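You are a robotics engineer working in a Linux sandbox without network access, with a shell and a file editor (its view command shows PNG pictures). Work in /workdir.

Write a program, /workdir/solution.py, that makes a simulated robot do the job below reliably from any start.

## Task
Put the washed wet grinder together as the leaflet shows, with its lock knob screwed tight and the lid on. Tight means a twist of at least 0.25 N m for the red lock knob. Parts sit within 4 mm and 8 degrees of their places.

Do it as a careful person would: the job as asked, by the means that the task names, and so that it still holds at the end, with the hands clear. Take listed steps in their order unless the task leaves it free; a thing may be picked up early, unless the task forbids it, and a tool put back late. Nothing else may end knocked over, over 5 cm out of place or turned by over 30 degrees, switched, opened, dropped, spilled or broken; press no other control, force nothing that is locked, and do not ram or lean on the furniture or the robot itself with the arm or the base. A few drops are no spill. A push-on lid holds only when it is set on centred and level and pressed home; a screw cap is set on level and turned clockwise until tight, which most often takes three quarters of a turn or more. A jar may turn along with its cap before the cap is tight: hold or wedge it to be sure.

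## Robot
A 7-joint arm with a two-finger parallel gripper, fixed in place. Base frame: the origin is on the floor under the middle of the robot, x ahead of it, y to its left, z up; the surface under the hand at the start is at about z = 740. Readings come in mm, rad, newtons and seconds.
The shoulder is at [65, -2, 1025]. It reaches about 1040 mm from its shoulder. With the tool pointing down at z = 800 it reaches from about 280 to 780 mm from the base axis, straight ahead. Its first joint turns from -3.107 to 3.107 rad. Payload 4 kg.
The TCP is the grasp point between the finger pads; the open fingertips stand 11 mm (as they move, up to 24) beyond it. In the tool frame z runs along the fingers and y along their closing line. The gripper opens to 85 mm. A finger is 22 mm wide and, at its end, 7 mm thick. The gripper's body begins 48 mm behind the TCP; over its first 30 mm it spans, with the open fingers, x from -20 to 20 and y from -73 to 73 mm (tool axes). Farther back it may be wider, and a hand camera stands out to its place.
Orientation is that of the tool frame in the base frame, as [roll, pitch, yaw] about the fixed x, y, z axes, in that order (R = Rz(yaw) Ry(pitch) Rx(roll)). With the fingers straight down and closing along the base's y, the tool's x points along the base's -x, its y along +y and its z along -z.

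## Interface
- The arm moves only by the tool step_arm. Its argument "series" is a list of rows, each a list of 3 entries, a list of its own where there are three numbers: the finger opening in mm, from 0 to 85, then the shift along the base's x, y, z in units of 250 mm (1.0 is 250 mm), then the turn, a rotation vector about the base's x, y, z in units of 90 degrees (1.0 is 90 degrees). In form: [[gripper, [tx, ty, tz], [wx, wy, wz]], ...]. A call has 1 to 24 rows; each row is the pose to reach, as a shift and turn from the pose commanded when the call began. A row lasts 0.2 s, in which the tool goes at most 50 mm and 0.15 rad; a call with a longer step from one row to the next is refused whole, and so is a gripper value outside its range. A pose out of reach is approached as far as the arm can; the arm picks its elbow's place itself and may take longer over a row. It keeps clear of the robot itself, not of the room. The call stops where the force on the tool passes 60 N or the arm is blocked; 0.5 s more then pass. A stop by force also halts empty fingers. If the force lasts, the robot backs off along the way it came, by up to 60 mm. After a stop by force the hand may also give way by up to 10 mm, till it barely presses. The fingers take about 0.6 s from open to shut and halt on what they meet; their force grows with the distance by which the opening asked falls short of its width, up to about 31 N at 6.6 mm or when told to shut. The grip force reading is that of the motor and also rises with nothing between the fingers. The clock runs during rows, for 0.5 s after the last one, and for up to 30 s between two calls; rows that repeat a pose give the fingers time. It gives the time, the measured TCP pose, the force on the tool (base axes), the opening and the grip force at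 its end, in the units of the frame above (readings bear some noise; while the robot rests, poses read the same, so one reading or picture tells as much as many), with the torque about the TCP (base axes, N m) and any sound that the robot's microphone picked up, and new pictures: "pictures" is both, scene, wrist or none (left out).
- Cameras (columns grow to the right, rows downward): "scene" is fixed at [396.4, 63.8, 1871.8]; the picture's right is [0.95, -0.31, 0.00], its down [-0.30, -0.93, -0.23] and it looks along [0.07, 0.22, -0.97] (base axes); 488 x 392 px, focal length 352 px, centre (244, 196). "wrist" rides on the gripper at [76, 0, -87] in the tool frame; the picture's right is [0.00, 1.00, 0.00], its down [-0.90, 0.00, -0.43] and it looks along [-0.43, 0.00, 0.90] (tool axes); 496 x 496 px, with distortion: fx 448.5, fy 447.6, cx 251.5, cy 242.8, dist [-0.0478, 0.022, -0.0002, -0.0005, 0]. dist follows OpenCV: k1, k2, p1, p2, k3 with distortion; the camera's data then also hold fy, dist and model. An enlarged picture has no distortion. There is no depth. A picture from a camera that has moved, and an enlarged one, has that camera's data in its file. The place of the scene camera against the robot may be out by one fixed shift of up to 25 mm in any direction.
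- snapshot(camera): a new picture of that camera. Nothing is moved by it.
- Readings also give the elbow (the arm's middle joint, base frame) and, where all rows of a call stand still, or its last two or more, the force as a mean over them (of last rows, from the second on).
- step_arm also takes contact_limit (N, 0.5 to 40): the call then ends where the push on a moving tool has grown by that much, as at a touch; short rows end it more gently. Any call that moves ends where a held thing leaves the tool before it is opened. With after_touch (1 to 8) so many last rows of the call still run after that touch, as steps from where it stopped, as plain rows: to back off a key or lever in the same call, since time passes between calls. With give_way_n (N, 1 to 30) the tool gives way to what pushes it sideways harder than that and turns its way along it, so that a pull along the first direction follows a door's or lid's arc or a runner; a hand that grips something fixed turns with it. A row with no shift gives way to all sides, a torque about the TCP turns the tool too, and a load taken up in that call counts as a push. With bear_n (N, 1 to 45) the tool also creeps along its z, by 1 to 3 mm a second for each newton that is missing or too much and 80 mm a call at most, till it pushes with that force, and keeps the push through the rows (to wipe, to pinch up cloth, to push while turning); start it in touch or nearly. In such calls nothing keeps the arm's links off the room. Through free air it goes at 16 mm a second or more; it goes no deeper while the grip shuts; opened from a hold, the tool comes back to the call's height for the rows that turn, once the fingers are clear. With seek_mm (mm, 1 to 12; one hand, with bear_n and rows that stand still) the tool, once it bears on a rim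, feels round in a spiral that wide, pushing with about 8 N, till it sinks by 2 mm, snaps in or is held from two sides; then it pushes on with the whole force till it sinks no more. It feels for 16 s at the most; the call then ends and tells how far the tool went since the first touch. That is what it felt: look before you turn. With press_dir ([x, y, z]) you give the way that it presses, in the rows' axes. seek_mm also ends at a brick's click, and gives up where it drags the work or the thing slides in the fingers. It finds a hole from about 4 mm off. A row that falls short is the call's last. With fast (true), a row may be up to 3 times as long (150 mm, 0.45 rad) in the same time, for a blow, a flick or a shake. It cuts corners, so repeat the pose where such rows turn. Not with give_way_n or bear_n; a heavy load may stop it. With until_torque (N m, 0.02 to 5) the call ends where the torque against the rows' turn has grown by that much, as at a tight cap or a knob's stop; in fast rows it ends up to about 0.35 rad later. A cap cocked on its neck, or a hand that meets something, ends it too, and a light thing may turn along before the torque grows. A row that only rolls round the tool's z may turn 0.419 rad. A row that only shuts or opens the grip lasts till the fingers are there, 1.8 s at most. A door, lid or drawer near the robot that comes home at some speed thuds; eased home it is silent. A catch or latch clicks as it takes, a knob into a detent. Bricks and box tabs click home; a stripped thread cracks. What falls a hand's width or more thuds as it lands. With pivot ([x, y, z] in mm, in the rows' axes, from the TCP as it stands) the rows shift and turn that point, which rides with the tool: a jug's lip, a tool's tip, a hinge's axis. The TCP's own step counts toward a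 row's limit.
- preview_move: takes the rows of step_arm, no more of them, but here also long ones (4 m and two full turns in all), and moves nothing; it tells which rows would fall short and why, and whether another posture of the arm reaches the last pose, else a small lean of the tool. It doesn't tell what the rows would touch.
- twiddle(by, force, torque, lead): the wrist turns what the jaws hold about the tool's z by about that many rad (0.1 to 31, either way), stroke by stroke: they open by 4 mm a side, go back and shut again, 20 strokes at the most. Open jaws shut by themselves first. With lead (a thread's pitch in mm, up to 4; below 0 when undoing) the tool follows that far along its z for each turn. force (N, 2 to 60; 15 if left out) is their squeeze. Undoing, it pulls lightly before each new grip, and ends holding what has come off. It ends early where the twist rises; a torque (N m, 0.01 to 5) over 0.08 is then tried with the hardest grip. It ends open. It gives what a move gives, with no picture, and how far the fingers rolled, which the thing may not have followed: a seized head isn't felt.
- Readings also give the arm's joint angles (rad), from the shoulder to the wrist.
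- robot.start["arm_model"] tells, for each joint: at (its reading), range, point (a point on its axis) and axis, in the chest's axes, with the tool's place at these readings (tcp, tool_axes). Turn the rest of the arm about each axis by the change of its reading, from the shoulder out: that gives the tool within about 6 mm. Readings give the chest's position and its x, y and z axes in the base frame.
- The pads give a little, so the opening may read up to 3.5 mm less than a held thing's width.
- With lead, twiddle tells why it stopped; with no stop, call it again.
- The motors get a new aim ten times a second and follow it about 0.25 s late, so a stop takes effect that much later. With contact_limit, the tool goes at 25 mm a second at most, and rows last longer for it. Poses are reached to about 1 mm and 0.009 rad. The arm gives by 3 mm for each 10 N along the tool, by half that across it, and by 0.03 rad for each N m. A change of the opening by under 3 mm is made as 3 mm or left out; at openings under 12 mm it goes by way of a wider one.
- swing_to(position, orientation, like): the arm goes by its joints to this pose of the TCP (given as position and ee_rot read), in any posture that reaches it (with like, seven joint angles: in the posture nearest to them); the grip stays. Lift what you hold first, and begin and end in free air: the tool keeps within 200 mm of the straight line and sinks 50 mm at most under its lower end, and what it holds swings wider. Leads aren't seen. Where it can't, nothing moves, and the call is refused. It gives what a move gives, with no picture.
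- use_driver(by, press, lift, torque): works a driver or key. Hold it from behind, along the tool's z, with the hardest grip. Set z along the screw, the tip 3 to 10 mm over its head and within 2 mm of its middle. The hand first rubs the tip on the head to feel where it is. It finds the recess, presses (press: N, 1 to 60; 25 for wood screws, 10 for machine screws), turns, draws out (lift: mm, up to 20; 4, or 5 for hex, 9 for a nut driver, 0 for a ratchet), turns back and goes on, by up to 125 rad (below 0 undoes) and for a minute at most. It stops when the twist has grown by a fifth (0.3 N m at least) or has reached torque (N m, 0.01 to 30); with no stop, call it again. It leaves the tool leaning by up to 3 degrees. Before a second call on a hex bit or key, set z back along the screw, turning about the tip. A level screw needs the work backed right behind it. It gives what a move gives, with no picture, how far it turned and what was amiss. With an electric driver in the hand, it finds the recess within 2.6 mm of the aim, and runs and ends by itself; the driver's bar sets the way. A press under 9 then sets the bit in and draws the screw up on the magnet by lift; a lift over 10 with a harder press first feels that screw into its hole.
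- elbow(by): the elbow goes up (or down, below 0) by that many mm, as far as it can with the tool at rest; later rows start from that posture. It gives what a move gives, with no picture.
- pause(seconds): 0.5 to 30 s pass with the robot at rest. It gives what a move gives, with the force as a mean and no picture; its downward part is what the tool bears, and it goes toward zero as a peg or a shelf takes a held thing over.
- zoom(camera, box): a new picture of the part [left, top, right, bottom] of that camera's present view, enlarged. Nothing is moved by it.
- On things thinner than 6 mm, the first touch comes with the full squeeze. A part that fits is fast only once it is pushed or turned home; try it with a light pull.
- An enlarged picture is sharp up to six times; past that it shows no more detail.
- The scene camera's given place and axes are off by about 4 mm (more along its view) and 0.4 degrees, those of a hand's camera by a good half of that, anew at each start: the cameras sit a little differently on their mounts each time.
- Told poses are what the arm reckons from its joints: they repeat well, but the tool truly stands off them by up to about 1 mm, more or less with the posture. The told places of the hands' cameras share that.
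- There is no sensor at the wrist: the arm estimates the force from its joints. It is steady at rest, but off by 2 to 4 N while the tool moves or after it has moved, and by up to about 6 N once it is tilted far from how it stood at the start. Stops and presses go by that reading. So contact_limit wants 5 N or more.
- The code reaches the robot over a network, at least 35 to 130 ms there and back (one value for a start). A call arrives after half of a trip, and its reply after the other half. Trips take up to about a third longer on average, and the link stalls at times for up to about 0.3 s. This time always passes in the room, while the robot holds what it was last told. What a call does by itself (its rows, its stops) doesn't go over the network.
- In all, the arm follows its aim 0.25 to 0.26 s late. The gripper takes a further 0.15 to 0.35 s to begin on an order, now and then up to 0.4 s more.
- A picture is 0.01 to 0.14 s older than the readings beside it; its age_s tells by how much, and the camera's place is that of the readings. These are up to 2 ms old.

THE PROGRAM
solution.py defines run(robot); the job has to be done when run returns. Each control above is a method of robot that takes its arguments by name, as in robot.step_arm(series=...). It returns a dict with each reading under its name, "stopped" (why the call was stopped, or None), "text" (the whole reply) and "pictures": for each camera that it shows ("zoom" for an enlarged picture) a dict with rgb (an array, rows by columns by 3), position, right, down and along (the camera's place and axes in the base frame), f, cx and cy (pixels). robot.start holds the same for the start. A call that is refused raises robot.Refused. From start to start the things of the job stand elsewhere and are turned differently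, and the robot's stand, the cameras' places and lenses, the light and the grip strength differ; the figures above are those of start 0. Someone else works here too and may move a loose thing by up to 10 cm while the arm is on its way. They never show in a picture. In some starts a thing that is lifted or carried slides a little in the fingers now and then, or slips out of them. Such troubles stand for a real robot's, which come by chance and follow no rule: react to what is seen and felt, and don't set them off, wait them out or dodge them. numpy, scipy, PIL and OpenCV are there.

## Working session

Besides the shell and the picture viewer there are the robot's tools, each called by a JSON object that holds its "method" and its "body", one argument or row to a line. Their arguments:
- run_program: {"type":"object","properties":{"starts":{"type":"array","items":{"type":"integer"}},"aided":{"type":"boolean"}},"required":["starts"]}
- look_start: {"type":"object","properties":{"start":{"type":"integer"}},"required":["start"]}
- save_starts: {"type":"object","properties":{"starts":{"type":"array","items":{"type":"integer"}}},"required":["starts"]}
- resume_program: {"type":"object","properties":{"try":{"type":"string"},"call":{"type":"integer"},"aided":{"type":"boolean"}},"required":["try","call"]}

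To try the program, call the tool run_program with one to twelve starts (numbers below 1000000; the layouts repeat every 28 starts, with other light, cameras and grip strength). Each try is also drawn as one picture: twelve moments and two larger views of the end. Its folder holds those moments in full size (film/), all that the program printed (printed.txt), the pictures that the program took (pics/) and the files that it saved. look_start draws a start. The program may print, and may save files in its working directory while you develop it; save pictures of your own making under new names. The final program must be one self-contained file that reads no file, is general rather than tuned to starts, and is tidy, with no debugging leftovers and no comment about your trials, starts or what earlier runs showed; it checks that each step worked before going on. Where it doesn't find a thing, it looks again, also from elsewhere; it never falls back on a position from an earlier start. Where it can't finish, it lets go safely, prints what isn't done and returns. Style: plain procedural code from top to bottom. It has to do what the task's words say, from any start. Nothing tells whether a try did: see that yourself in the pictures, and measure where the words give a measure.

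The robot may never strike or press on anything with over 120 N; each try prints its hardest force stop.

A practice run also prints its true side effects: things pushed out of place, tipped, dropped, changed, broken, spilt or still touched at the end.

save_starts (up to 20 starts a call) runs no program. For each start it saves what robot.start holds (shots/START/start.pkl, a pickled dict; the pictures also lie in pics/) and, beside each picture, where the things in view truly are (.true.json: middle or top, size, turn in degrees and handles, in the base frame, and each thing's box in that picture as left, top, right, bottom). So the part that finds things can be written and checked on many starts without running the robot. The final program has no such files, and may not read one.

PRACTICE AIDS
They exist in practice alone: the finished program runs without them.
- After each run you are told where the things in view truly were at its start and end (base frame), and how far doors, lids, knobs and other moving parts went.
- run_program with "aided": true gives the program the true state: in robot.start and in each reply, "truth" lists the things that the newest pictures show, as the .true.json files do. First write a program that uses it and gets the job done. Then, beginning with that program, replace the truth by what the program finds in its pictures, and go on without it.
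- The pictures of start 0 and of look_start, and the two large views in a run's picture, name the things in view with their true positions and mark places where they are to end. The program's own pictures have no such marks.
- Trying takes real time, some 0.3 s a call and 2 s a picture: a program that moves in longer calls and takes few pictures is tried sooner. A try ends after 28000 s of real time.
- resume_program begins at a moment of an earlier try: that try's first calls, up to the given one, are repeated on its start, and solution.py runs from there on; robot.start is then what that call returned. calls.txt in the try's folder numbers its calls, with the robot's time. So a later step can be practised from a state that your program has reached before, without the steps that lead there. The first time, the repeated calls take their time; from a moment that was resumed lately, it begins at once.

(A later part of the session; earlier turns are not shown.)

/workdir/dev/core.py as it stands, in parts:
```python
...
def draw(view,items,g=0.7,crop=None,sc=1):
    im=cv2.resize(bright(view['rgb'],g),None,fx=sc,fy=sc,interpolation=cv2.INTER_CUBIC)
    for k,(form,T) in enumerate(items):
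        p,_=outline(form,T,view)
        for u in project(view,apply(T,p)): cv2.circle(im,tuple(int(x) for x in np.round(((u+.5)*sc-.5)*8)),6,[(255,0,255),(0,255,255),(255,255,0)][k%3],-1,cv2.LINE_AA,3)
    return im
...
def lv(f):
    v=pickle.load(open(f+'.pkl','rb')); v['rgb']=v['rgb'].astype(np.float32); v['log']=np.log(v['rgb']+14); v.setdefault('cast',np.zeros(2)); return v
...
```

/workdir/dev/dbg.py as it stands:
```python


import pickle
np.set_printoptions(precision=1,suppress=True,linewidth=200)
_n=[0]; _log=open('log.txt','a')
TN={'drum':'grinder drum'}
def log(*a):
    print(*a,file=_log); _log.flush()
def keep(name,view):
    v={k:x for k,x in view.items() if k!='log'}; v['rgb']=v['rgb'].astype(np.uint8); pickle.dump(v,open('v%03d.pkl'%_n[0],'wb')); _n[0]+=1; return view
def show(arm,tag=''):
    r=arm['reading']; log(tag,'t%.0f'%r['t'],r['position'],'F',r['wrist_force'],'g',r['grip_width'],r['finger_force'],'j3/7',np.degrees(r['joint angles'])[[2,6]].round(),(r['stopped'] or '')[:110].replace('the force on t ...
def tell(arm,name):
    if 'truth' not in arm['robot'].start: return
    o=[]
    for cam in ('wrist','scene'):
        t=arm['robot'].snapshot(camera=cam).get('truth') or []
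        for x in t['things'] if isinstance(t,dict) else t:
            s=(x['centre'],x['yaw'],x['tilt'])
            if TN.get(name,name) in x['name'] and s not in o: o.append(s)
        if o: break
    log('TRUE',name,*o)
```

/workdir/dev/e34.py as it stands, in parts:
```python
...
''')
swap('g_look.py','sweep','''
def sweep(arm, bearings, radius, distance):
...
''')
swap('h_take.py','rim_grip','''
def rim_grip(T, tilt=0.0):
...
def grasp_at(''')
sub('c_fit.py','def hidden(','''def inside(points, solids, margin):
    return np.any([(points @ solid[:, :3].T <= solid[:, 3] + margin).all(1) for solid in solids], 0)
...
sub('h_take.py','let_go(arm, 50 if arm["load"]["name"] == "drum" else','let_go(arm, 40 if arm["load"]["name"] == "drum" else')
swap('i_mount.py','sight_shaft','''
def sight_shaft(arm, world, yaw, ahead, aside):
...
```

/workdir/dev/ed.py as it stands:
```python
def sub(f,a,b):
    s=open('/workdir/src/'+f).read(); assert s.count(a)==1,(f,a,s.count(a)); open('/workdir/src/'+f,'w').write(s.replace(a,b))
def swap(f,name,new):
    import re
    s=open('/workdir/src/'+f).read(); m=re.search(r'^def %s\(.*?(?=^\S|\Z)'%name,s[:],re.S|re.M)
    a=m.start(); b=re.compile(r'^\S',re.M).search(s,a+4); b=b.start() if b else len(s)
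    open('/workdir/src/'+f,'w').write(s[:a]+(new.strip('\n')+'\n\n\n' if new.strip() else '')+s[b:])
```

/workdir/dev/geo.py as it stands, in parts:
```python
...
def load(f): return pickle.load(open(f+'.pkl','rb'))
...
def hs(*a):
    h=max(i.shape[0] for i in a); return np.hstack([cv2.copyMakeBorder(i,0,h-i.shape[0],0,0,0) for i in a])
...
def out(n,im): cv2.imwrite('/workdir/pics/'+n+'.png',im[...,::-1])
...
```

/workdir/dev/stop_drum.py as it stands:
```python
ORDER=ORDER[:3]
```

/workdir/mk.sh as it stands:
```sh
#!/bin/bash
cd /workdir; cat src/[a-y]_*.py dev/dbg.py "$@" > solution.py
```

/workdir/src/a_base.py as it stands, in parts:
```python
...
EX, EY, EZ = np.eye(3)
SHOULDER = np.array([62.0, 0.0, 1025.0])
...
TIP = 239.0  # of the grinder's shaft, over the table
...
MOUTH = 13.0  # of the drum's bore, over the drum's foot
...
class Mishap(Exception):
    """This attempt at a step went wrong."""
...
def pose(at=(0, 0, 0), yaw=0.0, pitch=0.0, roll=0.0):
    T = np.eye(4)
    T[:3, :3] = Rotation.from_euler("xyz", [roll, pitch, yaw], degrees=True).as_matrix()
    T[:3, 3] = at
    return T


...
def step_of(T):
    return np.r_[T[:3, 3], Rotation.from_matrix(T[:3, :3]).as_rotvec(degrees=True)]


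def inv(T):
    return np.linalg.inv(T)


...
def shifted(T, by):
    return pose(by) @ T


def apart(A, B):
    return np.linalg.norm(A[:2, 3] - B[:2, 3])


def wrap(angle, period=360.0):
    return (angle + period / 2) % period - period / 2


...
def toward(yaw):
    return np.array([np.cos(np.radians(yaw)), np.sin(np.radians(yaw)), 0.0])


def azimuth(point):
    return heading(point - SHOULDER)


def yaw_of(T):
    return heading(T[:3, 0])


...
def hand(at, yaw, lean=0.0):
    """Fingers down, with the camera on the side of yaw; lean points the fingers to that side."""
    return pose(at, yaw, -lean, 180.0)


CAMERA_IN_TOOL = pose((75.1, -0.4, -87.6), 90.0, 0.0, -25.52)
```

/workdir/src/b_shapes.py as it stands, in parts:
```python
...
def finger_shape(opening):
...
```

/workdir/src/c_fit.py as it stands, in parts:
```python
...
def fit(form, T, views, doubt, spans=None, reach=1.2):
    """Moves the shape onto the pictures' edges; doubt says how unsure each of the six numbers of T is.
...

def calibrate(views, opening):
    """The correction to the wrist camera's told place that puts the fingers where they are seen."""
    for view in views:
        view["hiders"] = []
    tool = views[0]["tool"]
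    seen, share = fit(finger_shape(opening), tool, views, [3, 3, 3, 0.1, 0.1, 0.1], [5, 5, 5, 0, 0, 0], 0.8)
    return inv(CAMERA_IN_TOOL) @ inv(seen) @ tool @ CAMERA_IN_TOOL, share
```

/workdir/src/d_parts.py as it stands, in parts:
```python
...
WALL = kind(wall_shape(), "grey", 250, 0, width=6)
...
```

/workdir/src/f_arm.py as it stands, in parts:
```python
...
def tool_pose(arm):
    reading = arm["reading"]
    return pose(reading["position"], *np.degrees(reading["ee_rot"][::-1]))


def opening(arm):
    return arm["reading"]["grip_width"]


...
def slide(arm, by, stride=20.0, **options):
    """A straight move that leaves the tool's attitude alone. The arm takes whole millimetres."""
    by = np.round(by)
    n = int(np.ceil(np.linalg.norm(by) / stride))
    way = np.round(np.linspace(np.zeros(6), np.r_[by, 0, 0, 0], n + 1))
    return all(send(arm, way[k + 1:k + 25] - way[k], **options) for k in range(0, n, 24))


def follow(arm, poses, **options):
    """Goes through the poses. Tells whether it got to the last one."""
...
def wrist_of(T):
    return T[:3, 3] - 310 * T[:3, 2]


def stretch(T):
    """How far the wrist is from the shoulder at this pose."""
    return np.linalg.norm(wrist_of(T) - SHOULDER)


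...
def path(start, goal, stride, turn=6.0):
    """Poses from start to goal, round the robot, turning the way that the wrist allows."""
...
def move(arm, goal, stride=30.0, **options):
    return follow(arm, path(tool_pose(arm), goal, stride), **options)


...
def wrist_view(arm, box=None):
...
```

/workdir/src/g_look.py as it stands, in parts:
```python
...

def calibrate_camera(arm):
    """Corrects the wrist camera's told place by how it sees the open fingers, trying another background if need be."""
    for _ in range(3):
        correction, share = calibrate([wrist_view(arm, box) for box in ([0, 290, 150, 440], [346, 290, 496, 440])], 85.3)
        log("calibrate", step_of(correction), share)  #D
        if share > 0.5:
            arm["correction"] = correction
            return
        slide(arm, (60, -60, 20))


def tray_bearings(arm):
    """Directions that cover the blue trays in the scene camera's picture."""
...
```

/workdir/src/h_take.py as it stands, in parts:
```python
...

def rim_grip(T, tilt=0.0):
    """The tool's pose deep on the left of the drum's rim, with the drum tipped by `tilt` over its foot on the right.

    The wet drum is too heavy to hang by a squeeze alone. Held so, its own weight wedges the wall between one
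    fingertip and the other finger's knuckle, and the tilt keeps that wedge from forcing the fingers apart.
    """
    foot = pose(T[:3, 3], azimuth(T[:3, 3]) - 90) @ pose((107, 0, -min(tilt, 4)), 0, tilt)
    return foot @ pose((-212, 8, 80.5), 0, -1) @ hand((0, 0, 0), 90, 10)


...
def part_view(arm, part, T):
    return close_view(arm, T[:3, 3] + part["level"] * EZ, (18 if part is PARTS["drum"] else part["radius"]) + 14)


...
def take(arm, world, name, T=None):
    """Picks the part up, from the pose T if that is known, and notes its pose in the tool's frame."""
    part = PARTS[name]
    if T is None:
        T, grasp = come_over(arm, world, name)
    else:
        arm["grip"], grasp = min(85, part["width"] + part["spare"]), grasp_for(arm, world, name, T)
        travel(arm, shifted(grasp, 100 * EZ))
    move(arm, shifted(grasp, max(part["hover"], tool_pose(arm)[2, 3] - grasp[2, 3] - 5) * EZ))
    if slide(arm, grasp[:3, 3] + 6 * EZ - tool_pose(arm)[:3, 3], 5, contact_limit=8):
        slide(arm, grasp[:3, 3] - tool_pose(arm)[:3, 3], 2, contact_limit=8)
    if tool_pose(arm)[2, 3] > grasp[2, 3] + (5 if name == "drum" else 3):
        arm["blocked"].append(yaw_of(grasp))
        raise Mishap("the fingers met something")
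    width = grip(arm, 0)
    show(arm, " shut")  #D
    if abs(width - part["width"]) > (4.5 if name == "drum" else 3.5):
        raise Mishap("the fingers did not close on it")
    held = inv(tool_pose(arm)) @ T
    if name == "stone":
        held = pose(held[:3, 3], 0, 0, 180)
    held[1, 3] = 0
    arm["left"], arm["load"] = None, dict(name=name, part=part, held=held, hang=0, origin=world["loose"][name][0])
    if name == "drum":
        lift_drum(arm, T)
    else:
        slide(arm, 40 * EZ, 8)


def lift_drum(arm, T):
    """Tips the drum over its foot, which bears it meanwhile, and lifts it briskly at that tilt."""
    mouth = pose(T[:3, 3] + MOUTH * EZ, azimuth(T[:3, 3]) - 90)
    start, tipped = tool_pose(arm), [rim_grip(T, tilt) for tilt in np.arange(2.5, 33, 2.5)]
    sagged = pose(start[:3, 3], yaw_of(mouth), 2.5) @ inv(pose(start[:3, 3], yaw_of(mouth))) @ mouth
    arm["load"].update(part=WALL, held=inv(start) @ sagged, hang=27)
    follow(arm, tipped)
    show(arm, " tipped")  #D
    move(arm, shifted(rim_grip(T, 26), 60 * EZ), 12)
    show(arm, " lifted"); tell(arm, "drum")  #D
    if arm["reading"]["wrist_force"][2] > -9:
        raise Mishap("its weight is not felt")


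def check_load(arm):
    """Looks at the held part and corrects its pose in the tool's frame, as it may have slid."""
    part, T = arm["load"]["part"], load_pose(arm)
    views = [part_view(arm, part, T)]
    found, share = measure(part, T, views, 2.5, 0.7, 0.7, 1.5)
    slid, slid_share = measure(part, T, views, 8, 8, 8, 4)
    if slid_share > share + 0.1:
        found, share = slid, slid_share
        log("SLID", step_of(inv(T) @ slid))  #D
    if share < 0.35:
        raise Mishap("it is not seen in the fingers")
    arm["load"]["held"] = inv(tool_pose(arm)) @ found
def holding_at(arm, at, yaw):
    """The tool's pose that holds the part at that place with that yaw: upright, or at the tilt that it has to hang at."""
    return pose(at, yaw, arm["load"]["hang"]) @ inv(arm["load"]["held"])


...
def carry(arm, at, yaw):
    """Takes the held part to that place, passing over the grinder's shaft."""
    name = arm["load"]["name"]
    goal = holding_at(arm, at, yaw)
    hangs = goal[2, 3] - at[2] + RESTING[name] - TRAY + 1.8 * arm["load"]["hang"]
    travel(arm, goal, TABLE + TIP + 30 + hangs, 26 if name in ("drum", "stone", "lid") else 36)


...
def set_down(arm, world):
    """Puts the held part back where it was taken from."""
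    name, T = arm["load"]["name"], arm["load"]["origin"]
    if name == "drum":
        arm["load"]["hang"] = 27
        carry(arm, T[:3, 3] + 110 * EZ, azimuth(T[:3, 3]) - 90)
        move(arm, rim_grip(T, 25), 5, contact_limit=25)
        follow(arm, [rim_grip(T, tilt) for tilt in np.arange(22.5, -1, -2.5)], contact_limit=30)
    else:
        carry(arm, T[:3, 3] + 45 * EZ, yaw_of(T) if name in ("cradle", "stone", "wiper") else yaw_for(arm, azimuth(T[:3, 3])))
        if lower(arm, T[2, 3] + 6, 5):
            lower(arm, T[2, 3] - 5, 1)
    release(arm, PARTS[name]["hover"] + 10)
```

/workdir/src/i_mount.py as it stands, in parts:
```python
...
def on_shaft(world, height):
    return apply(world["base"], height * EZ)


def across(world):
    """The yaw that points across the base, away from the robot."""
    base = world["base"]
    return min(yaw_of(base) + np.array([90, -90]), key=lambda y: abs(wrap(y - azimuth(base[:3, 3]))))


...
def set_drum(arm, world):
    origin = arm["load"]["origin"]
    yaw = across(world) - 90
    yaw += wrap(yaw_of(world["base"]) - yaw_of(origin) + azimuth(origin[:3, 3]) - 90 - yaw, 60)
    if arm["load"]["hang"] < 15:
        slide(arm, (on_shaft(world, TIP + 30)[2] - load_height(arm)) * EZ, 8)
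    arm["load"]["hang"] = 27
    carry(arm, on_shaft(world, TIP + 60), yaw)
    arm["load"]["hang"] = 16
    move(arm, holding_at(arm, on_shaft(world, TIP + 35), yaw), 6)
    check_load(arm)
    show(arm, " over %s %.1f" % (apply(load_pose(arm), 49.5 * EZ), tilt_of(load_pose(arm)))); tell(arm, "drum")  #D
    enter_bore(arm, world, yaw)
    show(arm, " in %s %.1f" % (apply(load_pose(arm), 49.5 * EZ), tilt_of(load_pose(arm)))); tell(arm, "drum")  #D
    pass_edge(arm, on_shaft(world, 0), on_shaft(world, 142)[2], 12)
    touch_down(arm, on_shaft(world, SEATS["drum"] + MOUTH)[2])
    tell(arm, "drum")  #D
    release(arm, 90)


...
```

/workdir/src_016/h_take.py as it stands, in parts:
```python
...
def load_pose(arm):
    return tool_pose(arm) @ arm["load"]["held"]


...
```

```bash
cd /workdir && cat src/b_shapes.py src/e_find.py; cat dev/core.py dev/ed.py
```

```text
# ---------------------------------------------------------------- shapes

def circle(radius, z, n=48):
    a = np.linspace(0, 2 * np.pi, n + 1)
    return np.c_[radius * np.cos(a), radius * np.sin(a), np.full(n + 1, float(z))]


def rectangle(x0, x1, y0, y1, z):
    return np.array([[x0, y0, z], [x1, y0, z], [x1, y1, z], [x0, y1, z], [x0, y0, z]], float)


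def rounded(x0, x1, y0, y1, radius, z):
    arc = circle(radius, z, 24)
    centres = [(x1 - radius, y1 - radius), (x0 + radius, y1 - radius),
               (x0 + radius, y0 + radius), (x1 - radius, y0 + radius)]
    line = np.vstack([arc[6 * k:6 * k + 7] + [x, y, 0] for k, (x, y) in enumerate(centres)])
    return np.vstack([line, line[:1]])


def prism(line, z0, z1):
    """The convex solid over a closed anticlockwise line, as rows [n, d] with n.p <= d inside."""
    along = np.diff(line[:, :2], axis=0)
    keep = np.linalg.norm(along, axis=1) > 1e-6
    n = np.c_[along[keep, 1], -along[keep, 0]] / np.linalg.norm(along[keep], axis=1)[:, None]
    sides = np.c_[n, np.zeros(len(n)), (n * line[:-1][keep, :2]).sum(1)]
    return np.vstack([sides, [[0, 0, 1, z1], [0, 0, -1, -z0]]])


def block(x0, x1, y0, y1, z0, z1):
    return prism(rectangle(x0, x1, y0, y1, 0), z0, z1)


def cylinder(radius, z0, z1):
    return prism(circle(radius, 0, 20), z0, z1)


def placed(T, solid):
    return solid * [1, 1, 1, -1] @ inv(T) * [1, 1, 1, -1]


def block_edges(x0, x1, y0, y1, z0, z1):
    low, high = rectangle(x0, x1, y0, y1, z0), rectangle(x0, x1, y0, y1, z1)
    return [low, high] + [np.array([a, b]) for a, b in zip(low[:4], high[:4])]


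def shape(lines, solids=(), rods=(), gap=1.5):
    """Points along the sharp edges, the solids that may hide them, and rods (end, end, radius)."""
    points, tangents = [], []
    for line in map(np.asarray, lines):
        way = np.r_[0, np.cumsum(np.linalg.norm(np.diff(line, axis=0), axis=1))]
        n = max(2, int(way[-1] / gap))
        s = (np.arange(n) + 0.5) * way[-1] / n
        at = lambda s: np.stack([np.interp(s, way, c) for c in line.T], 1)
        along = at(s + gap / 3) - at(s - gap / 3)
        points.append(at(s))
        tangents.append(along / np.linalg.norm(along, axis=1)[:, None])
    return dict(points=np.vstack(points), tangents=np.vstack(tangents), solids=list(solids), rods=list(rods), gap=gap)


def fingertip(opening):
    """How far the fingertips stand beyond the TCP."""
    return np.sqrt(58.5 ** 2 - (opening / 2 - 5.5) ** 2) - 34.3


def finger_solids(opening):
    h, tip = opening / 2, fingertip(opening)
    solids = [block(-21, 21, -75, 75, -100, -47)]
    for side in (pose(), pose(yaw=180)):
        solids += [placed(side, block(-12, 12, h - 0.6, h + 7.5, tip - 38.5, tip + 0.6)),
                   placed(side, block(-9, 9, h, h + 14, tip - 40, tip - 5)),
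                   placed(side, block(-16, 16, h, h + 33, -60, tip - 36))]
    return solids


def finger_shape(opening):
    tip = fingertip(opening)
    lines = []
    for side in (-1, 1):
        y = side * (opening / 2 + np.array([0, 1.55, 6.55]))
        lines += [[(11, v, tip - 36), (11, v, tip - 6)] for v in y]
        lines += [[(11, y[0], tip - 37.5), (11, y[2], tip - 37.5)],
                  [(-11, y[0], tip - 20), (-11, y[0], tip - 6)],
                  [(-5.5, y[0], tip), (5.5, y[0], tip)],
                  [(10.3, y[0], tip - 2.45), (10.3, y[2], tip - 2.45)]]
    return shape(lines, gap=0.8)


def ring_shape(outer, inner, height):
    return shape([circle(outer, height), circle(inner, height), circle(outer, 0)],
                 [cylinder(outer, 0, height)], [(0 * EZ, height * EZ, outer)])


def spring_shape():
    wall = [placed(pose(yaw=yaw), block(6.4, 8.7, -2.4, 2.4, 0, 20.8)) for yaw in range(0, 360, 30)]
    return shape([circle(8.9, 21), circle(7.1, 21)], wall, [(2 * EZ, 20 * EZ, 9.0)], 1.0)


def coupling_shape():
    hexagon = lambda flats, z: apply(pose(yaw=30), circle(flats / np.sqrt(3), z, 6))
    return shape([hexagon(49.6, 14.7), hexagon(50, 0.5), circle(9.0, 14.8)], [prism(hexagon(49.4, 0), 0, 14.7)], gap=2)


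def drum_shape():
    """The drum from above: its hub and rim, and its granite floor."""
    return shape([circle(17.8, 44.8), circle(8.7, 45), circle(103.6, 125, 180), circle(108.6, 125, 180)], [cylinder(102, 24, 25)], gap=1.2)


def wall_shape():
    """The drum as it is seen from a grip on its rim. Its frame lies in the mouth of the bore, with x away from the grip."""
    foot, rim = -MOUTH, 125 - MOUTH
    return shape([circle(107, foot + 0.5, 180), circle(103.3, rim, 180)], [cylinder(106.5, foot + 1, rim - 2)],
                 [((foot + 5) * EZ, (rim - 5) * EZ, 107.0)], 2)


def cradle_shape():
    lines = [rectangle(-17.7, 17.7, -17.7, 17.7, 34), rectangle(-6.2, 6.2, -5.2, 5.2, 34)]
    solids = [block(-17.7, 17.7, -17.7, 17.7, 0, 34)]
    for side in (pose(), pose(yaw=180)):
        own = [rectangle(-4.4, 4.4, 54, 62.8, 16), [(-12, 49, 16), (-12, 68.6, 16), (12, 68.6, 16), (12, 49, 16)]]
        for s in (-1, 1):
            own += [[(s * 13, 48.6, 16), (s * 84, 48.6, 16)], [(s * 28, 42.8, 16), (s * 78, 42.8, 16)]]
            own += [[(x, s * 42, 17), (x, s * 15, 24), (x, s * 9, 24)] for x in (25.6, 80.4, 87.6)]
        lines += [apply(side, line) for line in own]
        solids += [placed(side, b) for b in (block(-85, 85, 42.8, 48.6, 0, 16), block(-12, 12, 48, 68.6, 0, 16),
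                                             block(18, 25.6, -45, 45, 0, 16), block(18, 25.6, -15, 15, 0, 24),
                                             block(80.4, 87.6, -45, 45, 0, 16), block(80.4, 87.6, -15, 15, 0, 24))]
    return shape(lines, solids, gap=2.5)


def stone_shape():
    """Its frame lies in the middle of the axle, which runs along x."""
    lying = pose(pitch=90)
    lines = [apply(lying, circle(r, side * z)) for r, z in ((12, 25.2), (5, 34)) for side in (-1, 1)]
    rods = [(-21 * EX, 21 * EX, 40.0), (26 * EX, 33 * EX, 5.0), (-26 * EX, -33 * EX, 5.0)]
    return shape(lines, [placed(lying, cylinder(39.5, -25, 25))], rods, 1.5)


def wiper_shape():
    """Its frame lies where the peg leaves the head; the blade hangs on the side of +x."""
    head, blade = (-7.5, 41.5, -3.8, 3.8, 3, 27.7), (15.3, 41.5, -3, 3, -37.7, 3)
    return shape(block_edges(*head) + block_edges(*blade), [block(*head), block(*blade)], gap=2)


def knob_shape():
    def star(z):
        line = circle(1, z, 96)
        line[:, :2] *= (21.7 - 1.3 * np.cos(6 * np.linspace(0, 2 * np.pi, 97)))[:, None]
        return line
    return shape([star(25), star(11.5)], [cylinder(21.7, 11.5, 25)])


def lid_shape():
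    """The clear lid is known by its red handle."""
    return shape([circle(17.7, 77), circle(18, 67)], [cylinder(17.7, 67, 77)], [(68 * EZ, 76 * EZ, 18.0)])


def base_shape():
    """Its frame lies on the table under the shaft, with the motor's housing on the side of +x."""
    vents = [rectangle(143.5, 188.5, 13 * k - 1.9, 13 * k + 1.9, 165) for k in range(-4, 5)]
    top = rounded(-121, 217, -118.5, 118.5, 56, 85)
    return shape([top] + vents, [prism(top, 25, 85), prism(rounded(124, 208, -103, 103, 38, 0), 80, 165)], gap=7)


def shaft_shape():
    """The upper part of the shaft, in the base's frame."""
    return shape([circle(2.6, TIP), circle(3.9, TIP - 18)], [cylinder(3.9, 100, TIP - 2)],
                 [((TIP - 18) * EZ, (TIP - 2.5) * EZ, 3.85), ((TIP - 40) * EZ, (TIP - 19) * EZ, 4.0)], 0.7)


# ---------------------------------------------------------------- finding parts by colour and outline

def hues(view):
    return view["log"][..., ::2] - view["log"][..., 1:2]


def colour_cast(views):
    """How the camera tints its pictures, judged by the blue trays."""
    hue = np.vstack([hues(view)[::4, ::4].reshape(-1, 2) for view in views])
    blue = hue[hue[:, 1] - hue[:, 0] > 0.35]
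    return np.clip(1.2 * (np.median(blue, 0) - TRAY_HUE), -0.25, 0.25) if len(blue) > 1000 else np.zeros(2)


def colour_map(view, colour):
    """How well each pixel agrees with the colour, from 0 to 1."""
    if "colours" not in view:
        hue, green = hues(view) - view["cast"], view["log"][..., 1]
        odds = np.exp(-np.stack([((hue - h) ** 2).sum(2) for h in HUES.values()]) / (2 * 0.14 ** 2)) + 1e-30
        maps = dict(zip(HUES, (odds / odds.sum(0)).astype(np.float32)))
        grain = cv2.GaussianBlur(np.abs(green - cv2.GaussianBlur(green, (0, 0), 3)), (0, 0), 1)
        maps["speckled"] = (maps["grey"] + maps["sheen"]) * np.clip(cv2.medianBlur(grain, 5) / 0.05 - 0.4, 0, 1)
        maps["orange"] = maps["orange"] + maps["sheen"]
        view["colours"] = maps
    return view["colours"][colour]


def square(centre, cells, cell):
    """A level grid of points round the centre."""
    x, y = np.meshgrid(*[np.arange(-cells, cells + 1) * cell] * 2)
    return centre + np.stack([x, y, 0 * x], -1)


def unhidden(view):
    """The pixels that the hand doesn't cover."""
    if "free" not in view:
        h, w = view["rgb"].shape[:2]
        pixels = np.stack(np.meshgrid(np.linspace(0, w - 1, 100), np.linspace(0, h - 1, 100)), -1).reshape(-1, 2)
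        far = apply(view["camera"], 300 * np.c_[(pixels - view["centre"]) / view["focal"], np.ones(len(pixels))])
        covered = hidden(far, view["camera"][:3, 3], view["hiders"]).reshape(100, 100).astype(np.float32)
        view["free"] = 1 - cv2.resize(cv2.dilate(covered, np.ones((3, 3))), (w, h))
    return view["free"]


def from_above(view, colour, points):
    """The colour's map at a grid of points, and where the view shows them."""
    pixels = project(view, points)
    shown = (sample(unhidden(view), pixels) * in_picture(view, pixels, 0)).astype(np.float32)
    return sample(colour_map(view, colour), pixels) * shown, shown


def silhouette(part, yaw, eye, cells, cell):
    """The part's patch on its level as seen from the eye, which is given from the patch's middle, and a rim round it."""
    points = square(np.zeros(3), cells, cell).reshape(-1, 3)
    own = pose(part["level"] * EZ, -yaw)
    patch = hidden(apply(own, points + (points - eye) * 90 / eye[2]), apply(own, eye), part["form"]["solids"])
    patch = patch.reshape(2 * cells + 1, -1).astype(np.float32)
    return patch, cv2.dilate(patch, cv2.getStructuringElement(cv2.MORPH_ELLIPSE, (7, 7))) - patch


def matches(part, views, centre, span, count, near=None):
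    """The best places within the span of the centre, each as (score, pose).

    The score is the colour's share in the part's patch less its share in the rim. Near a known pose
    the patch is drawn as each camera sees it, otherwise as from straight above.
    """
    slanted = near is not None
    cell = np.clip(part["radius"] / 22, 1.2, 6) if slanted else np.clip(part["radius"] / 18, 1.6, 10)
    cells = int((part["radius"] + 22 * slanted) / cell) + 4
    middle = centre + part["level"] * EZ
    grid = square(middle, cells + int(span / cell), cell)
    maps = [(view["camera"][:3, 3] - middle, from_above(view, part["colour"], grid)) for view in views]
    maps = [(eye if slanted else 1e4 * EZ, seen) for eye, seen in maps if seen[1].mean() > 0.1]
    if not maps:
        return []
    yaws = np.arange(0, part["period"], 6.0) if part["period"] else [0.0]
    if slanted and part["radius"] > 90 and part["period"]:
        yaws = yaw_of(near) + np.add.outer(np.arange(0, part["period"], 180), np.arange(-9, 10, 3.0)).ravel()
    scores = []
    for yaw in yaws:
        sums = 0
        for eye, seen in maps:
            sums = sums + np.array([[cv2.matchTemplate(m, k / k.sum(), cv2.TM_CCORR) for m in seen]
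                                    for k in silhouette(part, yaw, eye, cells, cell)])
        scores.append((sums[0, 0] / (sums[0, 1] + 0.1)) - (sums[1, 0] + 0.05) / (sums[1, 1] + 0.05))
    best, turn = np.max(scores, 0), np.argmax(scores, 0)
    places, found = grid[cells:-cells, cells:-cells] - part["level"] * EZ, []
    for _ in range(count):
        k = np.unravel_index(best.argmax(), best.shape)
        found.append((float(best[k]), pose(places[k], yaws[turn[k]])))
        best[np.linalg.norm(places - places[k], axis=2) < max(25, part["radius"])] = -1
    return found


def share_round(views, colour, T, radius):
    """The colour's share of the ground round a place."""
    grid = square(T[:3, 3] * [1, 1, 0] + TRAY * EZ, 12, radius / 12)
    seen = np.sum([from_above(view, colour, grid) for view in views], axis=(0, 2, 3))
    return seen[0] / (seen[1] + 1)


def colour_share(part, T, views):
    """The share of the part's colour in the patch that it covers at this pose."""
    cell, middle = part["radius"] / 20, T[:3, 3] + part["level"] * EZ
    sums = np.zeros(2)
    for view in views:
        patch = silhouette(part, yaw_of(T), view["camera"][:3, 3] - middle, 24, cell)[0]
        sums += (np.array(from_above(view, part["colour"], square(middle, 24, cell))) * patch).sum((1, 2))
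    return sums[0] / (sums[1] + 1)


def candidates(name, views, near=None):
    """Where the views may show the part, as (score, pose), the likeliest first."""
    part, found = PARTS[name], []
    height, rough = (RESTING[name], []) if near is None else (near[2, 3], [(1.0, near)])
    for view in views:
        eye, along = view["camera"][:3, 3], view["camera"][:3, 2]
        distance = (height - eye[2]) / along[2]
        rough += matches(part, [view], eye + distance * along, 0.65 * distance, 8)
    for score, T in sorted(rough, key=lambda c: -c[0]):
        if score > 0.1 and len(found) < 4 + 3 * part["count"] and all(apart(T, other) > max(20, part["radius"]) for _, other in found):
            found += matches(part, views, T[:3, 3], 8 + part["radius"] / 2, 1, T)
    rated = []
    for score, T in found:
        broad = name in ("drum", "lid")
        on_tray = min(1, share_round(views, "blue", T, 135 if broad else part["radius"] + 25) / (0.12 if broad else 0.35))
        if name == "lid":
            score -= share_round(views, "blue", T, 55)
        T, share = settle(part, T, views)
        if name == "base":
            T, share = max((T, share), settle(part, turned_about(name, T), views), key=lambda c: c[1])
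        if name == "wiper":
            T, share = settle(part, blade_side(views, T), views)
        rated.append((score + share + 0.3 * on_tray, T))
    return sorted(rated, key=lambda c: -c[0])


def middle_of(name, T):
    return T @ pose(PARTS[name]["middle"] * EX)


def turned_about(name, T):
    """The base and a wiper look much the same from above in this pose."""
    return T @ pose(2 * PARTS[name]["middle"] * EX, 180)


def blade_side(views, T):
    """The wiper's pose or its reverse, whichever is redder where the blade should hang."""
    blade = np.array([[(x, 0, z) for x in range(25, 38, 2) for z in range(-33, -12, 2)]])

    def redness(way, view):
        hue = sample(hues(view), project(view, apply(way, blade)))
        return np.mean(hue[..., 0] - hue[..., 1])

    shown = [view for view in views if in_picture(view, project(view, T[:3, 3]), 25)]
    return max((T, turned_about("wiper", T)), key=lambda way: sum(redness(way, view) for view in shown))


def settle(part, T, views):
    """Fits the part's edges in the views that show it best."""
    middle = T[:3, 3] + part["level"] * EZ
    views = sorted(views, key=lambda v: np.linalg.norm(project(v, middle) - v["centre"]))[:2]
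    span, turn = 3 + min(part["radius"], 100) / 8, min(part["period"] / 2, 400 / part["radius"])
    return fit(part["form"], T, views, [span, span, 0.5, 0.2, 0.2, turn], [span, span, 0, 0, 0, turn], 1.8)


import pickle, sys, os, glob
for _f in sorted(glob.glob('/workdir/src/[a-e]_*.py')): exec(compile(open(_f).read(),_f,'exec'))
np.set_printoptions(precision=2,suppress=True,linewidth=160)
from geo import load, hs, vs, out, bright, grid
def draw(view,items,g=0.7,crop=None,sc=1):
    im=cv2.resize(bright(view['rgb'],g),None,fx=sc,fy=sc,interpolation=cv2.INTER_CUBIC)
    for k,(form,T) in enumerate(items):
        p,_=outline(form,T,view)
        for u in project(view,apply(T,p)): cv2.circle(im,tuple(int(x) for x in np.round(((u+.5)*sc-.5)*8)),6,[(255,0,255),(0,255,255),(255,255,0)][k%3],-1,cv2.LINE_AA,3)
    return im
def orth(view,o,ex,ey,w,h,s,g=0.7,step=5):
    a,b=np.meshgrid((np.arange(int(w*s))+.5)/s-w/2,h/2-(np.arange(int(h*s))+.5)/s)
    X=np.array(o)+a[...,None]*np.array(ex)+b[...,None]*np.array(ey)
    return grid(bright(sample(view['rgb'],project(view,X)),g),s,step)
def lv(f):
    v=pickle.load(open(f+'.pkl','rb')); v['rgb']=v['rgb'].astype(np.float32); v['log']=np.log(v['rgb']+14); v.setdefault('cast',np.zeros(2)); return v
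def rays(view,u):
    K=np.array([[view['focal'][0],0,view['centre'][0]],[0,view['focal'][1],view['centre'][1]],[0,0,1]])
    n=cv2.undistortPoints(np.atleast_2d(u).astype(float)[:,None],K,np.array(view['dist'],float))[:,0]
    return np.c_[n,np.ones(len(n))]@view['camera'][:3,:3].T
def onz(view,u,z):
    d=rays(view,u); c=view['camera'][:3,3]; return c+d*((z-c[2])/d[:,2])[:,None]
def sub(f,a,b):
    s=open('/workdir/src/'+f).read(); assert s.count(a)==1,(f,a,s.count(a)); open('/workdir/src/'+f,'w').write(s.replace(a,b))
def swap(f,name,new):
    import re
    s=open('/workdir/src/'+f).read(); m=re.search(r'^def %s\(.*?(?=^\S|\Z)'%name,s[:],re.S|re.M)
    a=m.start(); b=re.compile(r'^\S',re.M).search(s,a+4); b=b.start() if b else len(s)
    open('/workdir/src/'+f,'w').write(s[:a]+(new.strip('\n')+'\n\n\n' if new.strip() else '')+s[b:])
```

```bash
cd /workdir/dev && cat > t18.py <<'E'
from core import *
import time
for r in ['030_start111','030_start115','030_start109','026_start113','025_start107','026_start112']:
    views=[lv('../runs/%s/v%03d'%(r,k)) for k in (0,1)]
    for v in views: v['hiders']=[]
    tool=views[0]['tool']
    for sp in (5,8,10):
        t=time.time()
        seen,share=fit(finger_shape(85.3),tool,views,[5,5,5,.1,.1,.1],[sp,sp,sp,0,0,0],0.8)
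        print(r,sp,step_of(inv(CAMERA_IN_TOOL) @ inv(seen) @ tool @ CAMERA_IN_TOOL),'%.2f'%share,'%.1fs'%(time.time()-t))
    if r=='030_start111':
        out('a',hs(*[draw(v,[(finger_shape(85.3),seen)]) for v in views]))
E
python3 t18.py
```

```text
030_start111 5 [ 1.4   0.16  1.29 -0.01  0.02 -0.01] 0.73 0.1s
030_start111 8 [ 1.37 -2.74  7.32 -0.02  0.01 -0.07] 0.94 0.1s
030_start111 10 [ 1.37 -2.74  7.32 -0.02  0.01 -0.07] 0.94 0.1s
030_start115 5 [-0.9  -0.09 -6.07  0.01 -0.03  0.02] 0.96 0.1s
030_start115 8 [-0.9  -0.09 -6.07  0.01 -0.03  0.02] 0.96 0.1s
030_start115 10 [-0.9  -0.09 -6.07  0.01 -0.03  0.02] 0.96 0.1s
030_start109 5 [-0.06  0.06 -1.42  0.01  0.01  0.1 ] 0.93 0.1s
030_start109 8 [-0.06  0.06 -1.42  0.01  0.01  0.1 ] 0.93 0.1s
030_start109 10 [-0.06  0.06 -1.42  0.01  0.01  0.1 ] 0.93 0.1s
026_start113 5 [ 1.22 -1.87  4.67  0.03 -0.09 -0.06] 0.94 0.1s
026_start113 8 [ 1.22 -1.87  4.67  0.03 -0.09 -0.06] 0.94 0.1s
026_start113 10 [ 1.22 -1.87  4.67  0.03 -0.09 -0.06] 0.94 0.1s
025_start107 5 [ 1.23 -4.31  1.53 -0.02 -0.07 -0.05] 0.94 0.1s
025_start107 8 [ 1.23 -4.31  1.53 -0.02 -0.07 -0.05] 0.94 0.1s
025_start107 10 [ 1.23 -4.31  1.53 -0.02 -0.07 -0.05] 0.94 0.1s
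026_start112 5 [-1.01 -2.18 -2.01  0.01 -0.09 -0.14] 0.88 0.1s
026_start112 8 [-1.01 -2.18 -2.01  0.01 -0.09 -0.14] 0.88 0.1s
026_start112 10 [-1.01 -2.18 -2.01  0.01 -0.09 -0.14] 0.88 0.1s
```

```bash
cd /workdir && sed -n '52,64p' runs/030_start114/calls.txt | cut -c1-220; cat dev/r8.py | head -50; python3 - <<'E'
import json,glob,numpy as np
r=[]
for s in range(28):
    f=glob.glob('/workdir/shots/%d/pics/*scene.true.json'%s)[0]; t=json.load(open(f)); t=t['things'] if isinstance(t,dict) else t
    d=[x for x in t if x['name']=='grinder drum']; b=[x for x in t if x['name']=='grinder base']
    if d and b:
        c=d[0]['centre']; B=b[0]['centre']; y=np.radians(b[0]['yaw']); sh=np.array(B[:2])-48*np.array([np.cos(y),np.sin(y)])
        r.append((int(np.hypot(c[0]-62,c[1])),int(np.hypot(sh[0]-62,sh[1])),s))
print(sorted(r))
E
```

```text
52 106.5 s step_arm
53 110.5 s step_arm
54 111.8 s step_arm
55 113.6 s step_arm
56 116.8 s step_arm
57 119.0 s step_arm
58 119.1 s snapshot
59 121.0 s step_arm
60 123.7 s elbow
61 125.5 s step_arm
62 126.6 s elbow
63 126.6 s snapshot
64 128.4 s step_arm
def run(robot):
    arm=dict(robot=robot,reading=robot.start,grip=56,load=None)
    def truth():
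        for cam in ('wrist','scene'):
            t=robot.snapshot(camera=cam)['truth']; t=t['things'] if isinstance(t,dict) else t
            o=[x for x in t if 'grinder drum' in x['name']]
            if o: return o[0]
    def say(tag,tr=True):
        r=arm['reading']; T=tool_pose(arm); d=truth() if tr else None
        s=''
        if d:
            c=apply(inv(T),d['centre']); th=np.radians(d['tilt'])
            s=' tilt %s low %.0f z %.0f'%(d['tilt'],d['centre'][2]-62.5*np.cos(th)-107*np.sin(th)-744,c[2])
        return '| %s w %.1f Fz %.0f M %.1f r %.0f'%(tag,r['grip_width'],r['wrist_force'][2],np.array(r['moment'])@toward(a+90),np.degrees(np.arcsin(T[:3,2]@toward(a))))+s+(r['stopped'] or '')[:20]
    home=np.r_[truth()['centre'][:2],744]
    for phi,sink,step,theta,back in VARS:
        arm['grip']=60
        d=truth(); c=np.r_[d['centre'][:2],744]; a=azimuth(c)-30
        D=pose(c,a); G=pose((-105,0,79),0,-phi)@hand((0,0,0),90); g=D@G
        move(arm,shifted(g,96*EZ),20); ok=slide(arm,g[:3,3]-tool_pose(arm)[:3,3],5,contact_limit=8)
        grip(arm,0); o=[say('shut',False)]
        tip=lambda t,s=0:D@pose((107,0,-s),0,t)@pose((-107,0,0))@G
        way=[tip(t,min(t,sink)) for t in np.arange(step,theta+.1,step)]
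        follow(arm,way); o.append(say('tip'))
        up=shifted(way[-1]@pose(),0*EZ); up=pose(up[:3,3]+40*EZ,a,-back)@pose(yaw=-a)@pose(-up[:3,3])@up
        follow(arm,path(tool_pose(arm),up,12)); o.append(say('up'))
        log((phi,sink,step,theta,back),*o)
        w=[shifted(tip(t,3),home-c) for t in np.arange(theta,-.1,-2.5)]
        move(arm,shifted(w[0],25*EZ),8); move(arm,w[0],4); follow(arm,w)
        grip(arm,60); slide(arm,90*EZ,10)
[(510, 437, 17), (526, 473, 27), (545, 474, 25), (579, 484, 7), (580, 456, 8), (585, 486, 1), (597, 479, 13), (609, 473, 20), (611, 545, 22), (612, 496, 12), (633, 475, 21), (637, 587, 3), (638, 584, 10), (641, 535, 9), (648, 486, 6), (655, 581, 0), (657, 563, 23), (663, 568, 19), (668, 603, 15), (669, 589, 11), (671, 557, 24), (674, 537, 5), (676, 579, 16), (687, 609, 4), (688, 619, 14), (694, 552, 2), (697, 566, 26), (709, 589, 18)]
```

```bash
cd /workdir && cat > dev/r9.py <<'E'
def run(robot):
    arm=dict(robot=robot,reading=robot.start,grip=0,load=None)
    def say(tag):
        r=arm['reading']; T=tool_pose(arm)
        print(tag,'t%.1f'%r['t'],r['position'],'F',r['wrist_force'],'J',np.degrees(r['joint angles']).round(),'el',r['elbow'],'str %.0f'%stretch(T),(r['stopped'] or '')[:60])
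    say('start')
    print(robot.preview_move(series=[[0,[0,0,60/250],[0,0,0]]])['text'][:400])
    for k in range(4):
        slide(arm,15*EZ,5); say('up')
    for k in range(3):
        slide(arm,-15*EY+10*EZ,5); say('in')
E
./mk.sh dev/r9.py
```

```text
(no output)
```

{"method": "resume_program", "body": {
  "try": "030_start114",
  "call": 56,
  "aided": true
}}

```text
start 114: the program ran to its end; ended at 127 s after 8 calls; force stops 0; side effects: grinder drum is still touched; picture: runs/031_start114/film.png
truly, at the start (base frame, mm): grinder base middle [272.0, 486.0, 859.0], turned -50.0 degrees; black drive coupling middle [387.0, 159.0, 751.0], turned -44.0 degrees; grinder drum middle [-9.0, 691.0, 806.0], turned -47.0 degrees; green washer middle [437.0, 111.0, 749.0], turned -44.0 degrees; roller cradle middle [648.0, 331.0, 761.0], turned -44.0 degrees; black sleeve middle [442.0, 224.0, 754.0], turned -44.0 degrees; coil spring middle [489.0, 179.0, 755.0], turned -44.0 degrees; brass collar middle [618.0, 97.0, 748.0], turned -44.0 degrees; clear drum lid middle [169.0, 858.0, 783.0], turned -47.0 degrees; roller stone middle [526.0, 283.0, 784.0], turned -44.0 degrees; orange wiper middle [499.0, 81.0, 777.0], turned -44.0 degrees; roller stone middle [612.0, 200.0, 784.0], turned -44.0 degrees; orange wiper middle [549.0, 33.0, 777.0], turned -44.0 degrees; red lock knob middle [692.0, 178.0, 756.0], turned -44.0 degrees
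truly, at the end (base frame, mm): grinder base middle [272.0, 486.0, 859.0], turned -50.0 degrees; grinder drum middle [33.0, 648.0, 903.0], turned -54.0 degrees; green washer middle [437.0, 111.0, 749.0], turned -44.0 degrees; roller cradle middle [648.0, 331.0, 761.0], turned -44.0 degrees; black sleeve middle [442.0, 224.0, 754.0], turned -44.0 degrees; coil spring middle [489.0, 179.0, 755.0], turned -44.0 degrees; brass collar middle [618.0, 97.0, 748.0], turned -44.0 degrees; clear drum lid middle [169.0, 858.0, 783.0], turned -47.0 degrees; roller stone middle [526.0, 283.0, 784.0], turned -44.0 degrees; orange wiper middle [499.0, 81.0, 777.0], turned -44.0 degrees; roller stone middle [612.0, 200.0, 784.0], turned -44.0 degrees; orange wiper middle [549.0, 33.0, 777.0], turned -44.0 degrees; red lock knob middle [692.0, 178.0, 756.0], turned -44.0 degrees; blue tray middle [80.0, 775.0, 746.0], turned -47.0 degrees
start t116.8 [-41.8, 695.2, 920.8] F [-5.6, 0.0, -1.4] J [ 69.  66. -55.  44.  19.  72.  -5.] el [202.9, 355.9, 1199.1] str 680 
every row is in reach
up t118.0 [-37.4, 696.6, 931.8] F [1.0, -0.4, -12.3] J [ 69.  66. -55.  42.  18.  74.  -5.] el [202.1, 355.2, 1200.1] str 685 
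up t119.1 [-40.1, 695.3, 937.2] F [-2.1, -0.3, -13.5] J [ 69.  67. -56.  41.  17.  75.  -4.] el [203.9, 355.9, 1197.8] str 686 
up t120.8 [-43.9, 694.2, 935.6] F [-2.7, -0.2, -7.0] J [ 70.  67. -55.  39.  16.  77.  -5.] el [197.9, 360.0, 1193.9] str 690 stopped in row 3: the arm was blocked; the commanded pose is
up t121.9 [-41.8, 693.9, 940.0] F [-0.1, -0.1, -13.9] J [ 70.  67. -56.  38.  15.  78.  -4.] el [199.9, 360.1, 1191.1] str 693 
in t123.3 [-41.1, 677.2, 940.6] F [-2.5, 0.4, -17.0] J [ 68.  66. -56.  43.  15.  77.  -6.] el [211.0, 351.1, 1202.0] str 682 
in t124.6 [-40.7, 662.1, 948.3] F [-1.2, 0.3, -17.9] J [ 66.  64. -57.  47.  14.  76.  -6.] el [220.1, 340.0, 1215.0] str 672 
in t126.8 [-39.8, 649.0, 983.0] F [-1.5, -1.4, -18.6] J [ 64.  59. -57.  51.  13.  74.  -8.] el [222.0, 319.1, 1246.0] str 661
```

```bash
cd /workdir/dev && cat > e35.py <<'E'
from ed import *
swap('c_fit.py','calibrate','''
def calibrate(views, opening):
    """The share of the fingers' outline that is found, and the correction to the wrist camera's told place that it gives."""
    tool, views = views[0]["tool"], [dict(view, hiders=[]) for view in views]
    fits = [fit(finger_shape(opening), tool, views, [5, 5, 5, 0.1, 0.1, 0.1], [span] * 3 + [0] * 3, 0.8) for span in (5, 8, 11, 14)]
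    seen, share = max(fits, key=lambda f: f[1])
    return share, inv(CAMERA_IN_TOOL) @ inv(seen) @ tool @ CAMERA_IN_TOOL
''')
swap('g_look.py','calibrate_camera','''
def calibrate_camera(arm):
    """Corrects the wrist camera's told place by how it sees the open fingers, trying another background if need be."""
    results = [(0.5, np.eye(4))]
    for _ in range(3):
        results.append(calibrate([wrist_view(arm, box) for box in ([0, 290, 150, 440], [346, 290, 496, 440])], 85.3))
        log("calibrate", step_of(results[-1][1]), results[-1][0])  #D
        if results[-1][0] > 0.82:
            break
        slide(arm, (60, -60, 20))
    arm["correction"] = max(results, key=lambda r: r[0])[1]
''')
swap('h_take.py','rim_grip','''
def tipping(T):
    """The way that the drum is tipped: to the right and somewhat toward the robot, which spares the shoulder."""
    return azimuth(T[:3, 3]) - 110


def rim_grip(T, tilt=0.0):
    """The tool's pose deep on the left of the drum's rim, with the drum tipped by `tilt` over its foot.

    The wet drum is too heavy to hang by a squeeze alone. Held so, its own weight wedges the wall between one
    fingertip and the other finger's knuckle, and the tilt keeps that wedge from forcing the fingers apart.
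    """
    drum = pose(T[:3, 3], tipping(T)) @ pose((107, 0, -min(tilt, 4)), 0, tilt) @ pose((-107, 0, 0), 20)
    return drum @ pose((-105, 8, 80.5), 0, -1) @ hand((0, 0, 0), 90, 10)
''')
swap('h_take.py','lift_drum','''
def lift_drum(arm, T):
    """Tips the drum over its foot, which bears it meanwhile, and lifts it briskly at that tilt and toward the robot."""
    arm["load"].update(part=WALL, held=inv(tool_pose(arm)) @ pose(T[:3, 3] + MOUTH * EZ, tipping(T)), hang=28, gap=2.0)
    follow(arm, [rim_grip(T, tilt) for tilt in np.arange(2.5, 36, 2.5)])
    show(arm, " tipped")  #D
    inward = min(0, 600 - np.hypot(*(T[:3, 3] - SHOULDER)[:2])) * toward(azimuth(T[:3, 3]))
    clear, high = [shifted(rim_grip(T, 28), up * EZ + part * inward) for up, part in ((45, 0.15), (140, 1))]
    if not follow(arm, path(tool_pose(arm), clear, 11) + path(clear, high, 12)):
        move(arm, high, 5)
    show(arm, " lifted"); tell(arm, "drum")  #D
    if arm["reading"]["wrist_force"][2] > -9:
        raise Mishap("its weight is not felt")


def check_drum(arm):
    """Corrects the drum's pose in the tool's frame: its sag by how far it has wedged the fingers apart, the rest by sight."""
    load = arm["load"]
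    load["held"] = pose(roll=0.62 * (opening(arm) - load["gap"])) @ load["held"]
    load["gap"], T = opening(arm), load_pose(arm)
    found, share = fit(WALL["form"], T, [part_view(arm, WALL, T)], [2, 5, 1.5, 1.5, 0.5, 0], [3, 9, 0, 0, 0, 0])
    log("  wall", _n[0] - 1, "share %.2f moved" % share, np.round(step_of(inv(T) @ found), 1))  #D
    if share > 0.4:
        load["held"] = inv(tool_pose(arm)) @ found
''')
sub('h_take.py','''        arm["load"]["hang"] = 27
        carry(arm, T[:3, 3] + 110 * EZ, azimuth(T[:3, 3]) - 90)''','''        arm["load"]["hang"] = 28
        carry(arm, T[:3, 3] + 110 * EZ, tipping(T))''')
sub('i_mount.py','''    yaw = across(world) - 90
    yaw += wrap(yaw_of(world["base"]) - yaw_of(origin) + azimuth(origin[:3, 3]) - 90 - yaw, 60)''','''    yaw = tipping(world["base"])
    yaw += wrap(yaw_of(world["base"]) - yaw_of(origin) + tipping(origin) - yaw, 60)''')
sub('i_mount.py','''    arm["load"]["hang"] = 27
''','''    arm["load"]["hang"] = 28
''')
sub('i_mount.py','''    arm["load"]["hang"] = 16
    move(arm, holding_at(arm, on_shaft(world, TIP + 35), yaw), 6)
    check_load(arm)''','''    arm["load"]["hang"] = 14
    move(arm, holding_at(arm, on_shaft(world, TIP + 35), yaw), 6)
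    check_drum(arm)''')
E
python3 e35.py && cd .. && python3 - <<'E'
import sys; sys.path.insert(0,'dev')
import os; os.chdir('dev')
from core import *
for f in ['f_arm','h_take']: exec(open('../src/%s.py'%f).read())
T=pose((771,0,744))
held=inv(rim_grip(T))@pose(T[:3,3]+13*EZ,tipping(T))
print('sag check', (rim_grip(T)@pose(roll=3)@held)[:3,3]-T[:3,3], (rim_grip(T)@pose(roll=3)@held)[:3,2])
for t in (0,15,28,35): g=rim_grip(T,t); print(t,g[:3,3],wrist_of(g)-SHOULDER,stretch(g))
E
```

```text
sag check [0.93 3.55 7.68] [ 0.   -0.05  1.  ]
0 [779.  105.  824.5] [663.17 110.33 104.74] 680.3945720429504
15 [769.45  78.75 871.7 ] [626.75  10.27 138.07] 641.8599100083214
28 [757.73  46.56 908.92] [593.42 -81.29 147.14] 616.77434196296
35 [750.32  26.2  925.48] [ 575.43 -130.72  142.83] 607.1351848501462
```

```bash
cd /workdir/dev && python3 - <<'E'
from ed import *
sub('h_take.py','[2, 5, 1.5, 1.5, 0.5, 0], [3, 9, 0, 0, 0, 0]','[3, 5, 1.5, 1.5, 0.5, 0], [4, 9, 0, 0, 0, 0]')
sub('h_take.py','''    move(arm, shifted(rim_grip''' if False else '''    show(arm, " tipped")  #D''','''    show(arm, " tipped")  #D''')
E
cd .. && echo 'ORDER=ORDER[:2]' > dev/stop_drum.py && ./mk.sh dev/stop_drum.py
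```

```text
(no output)
```

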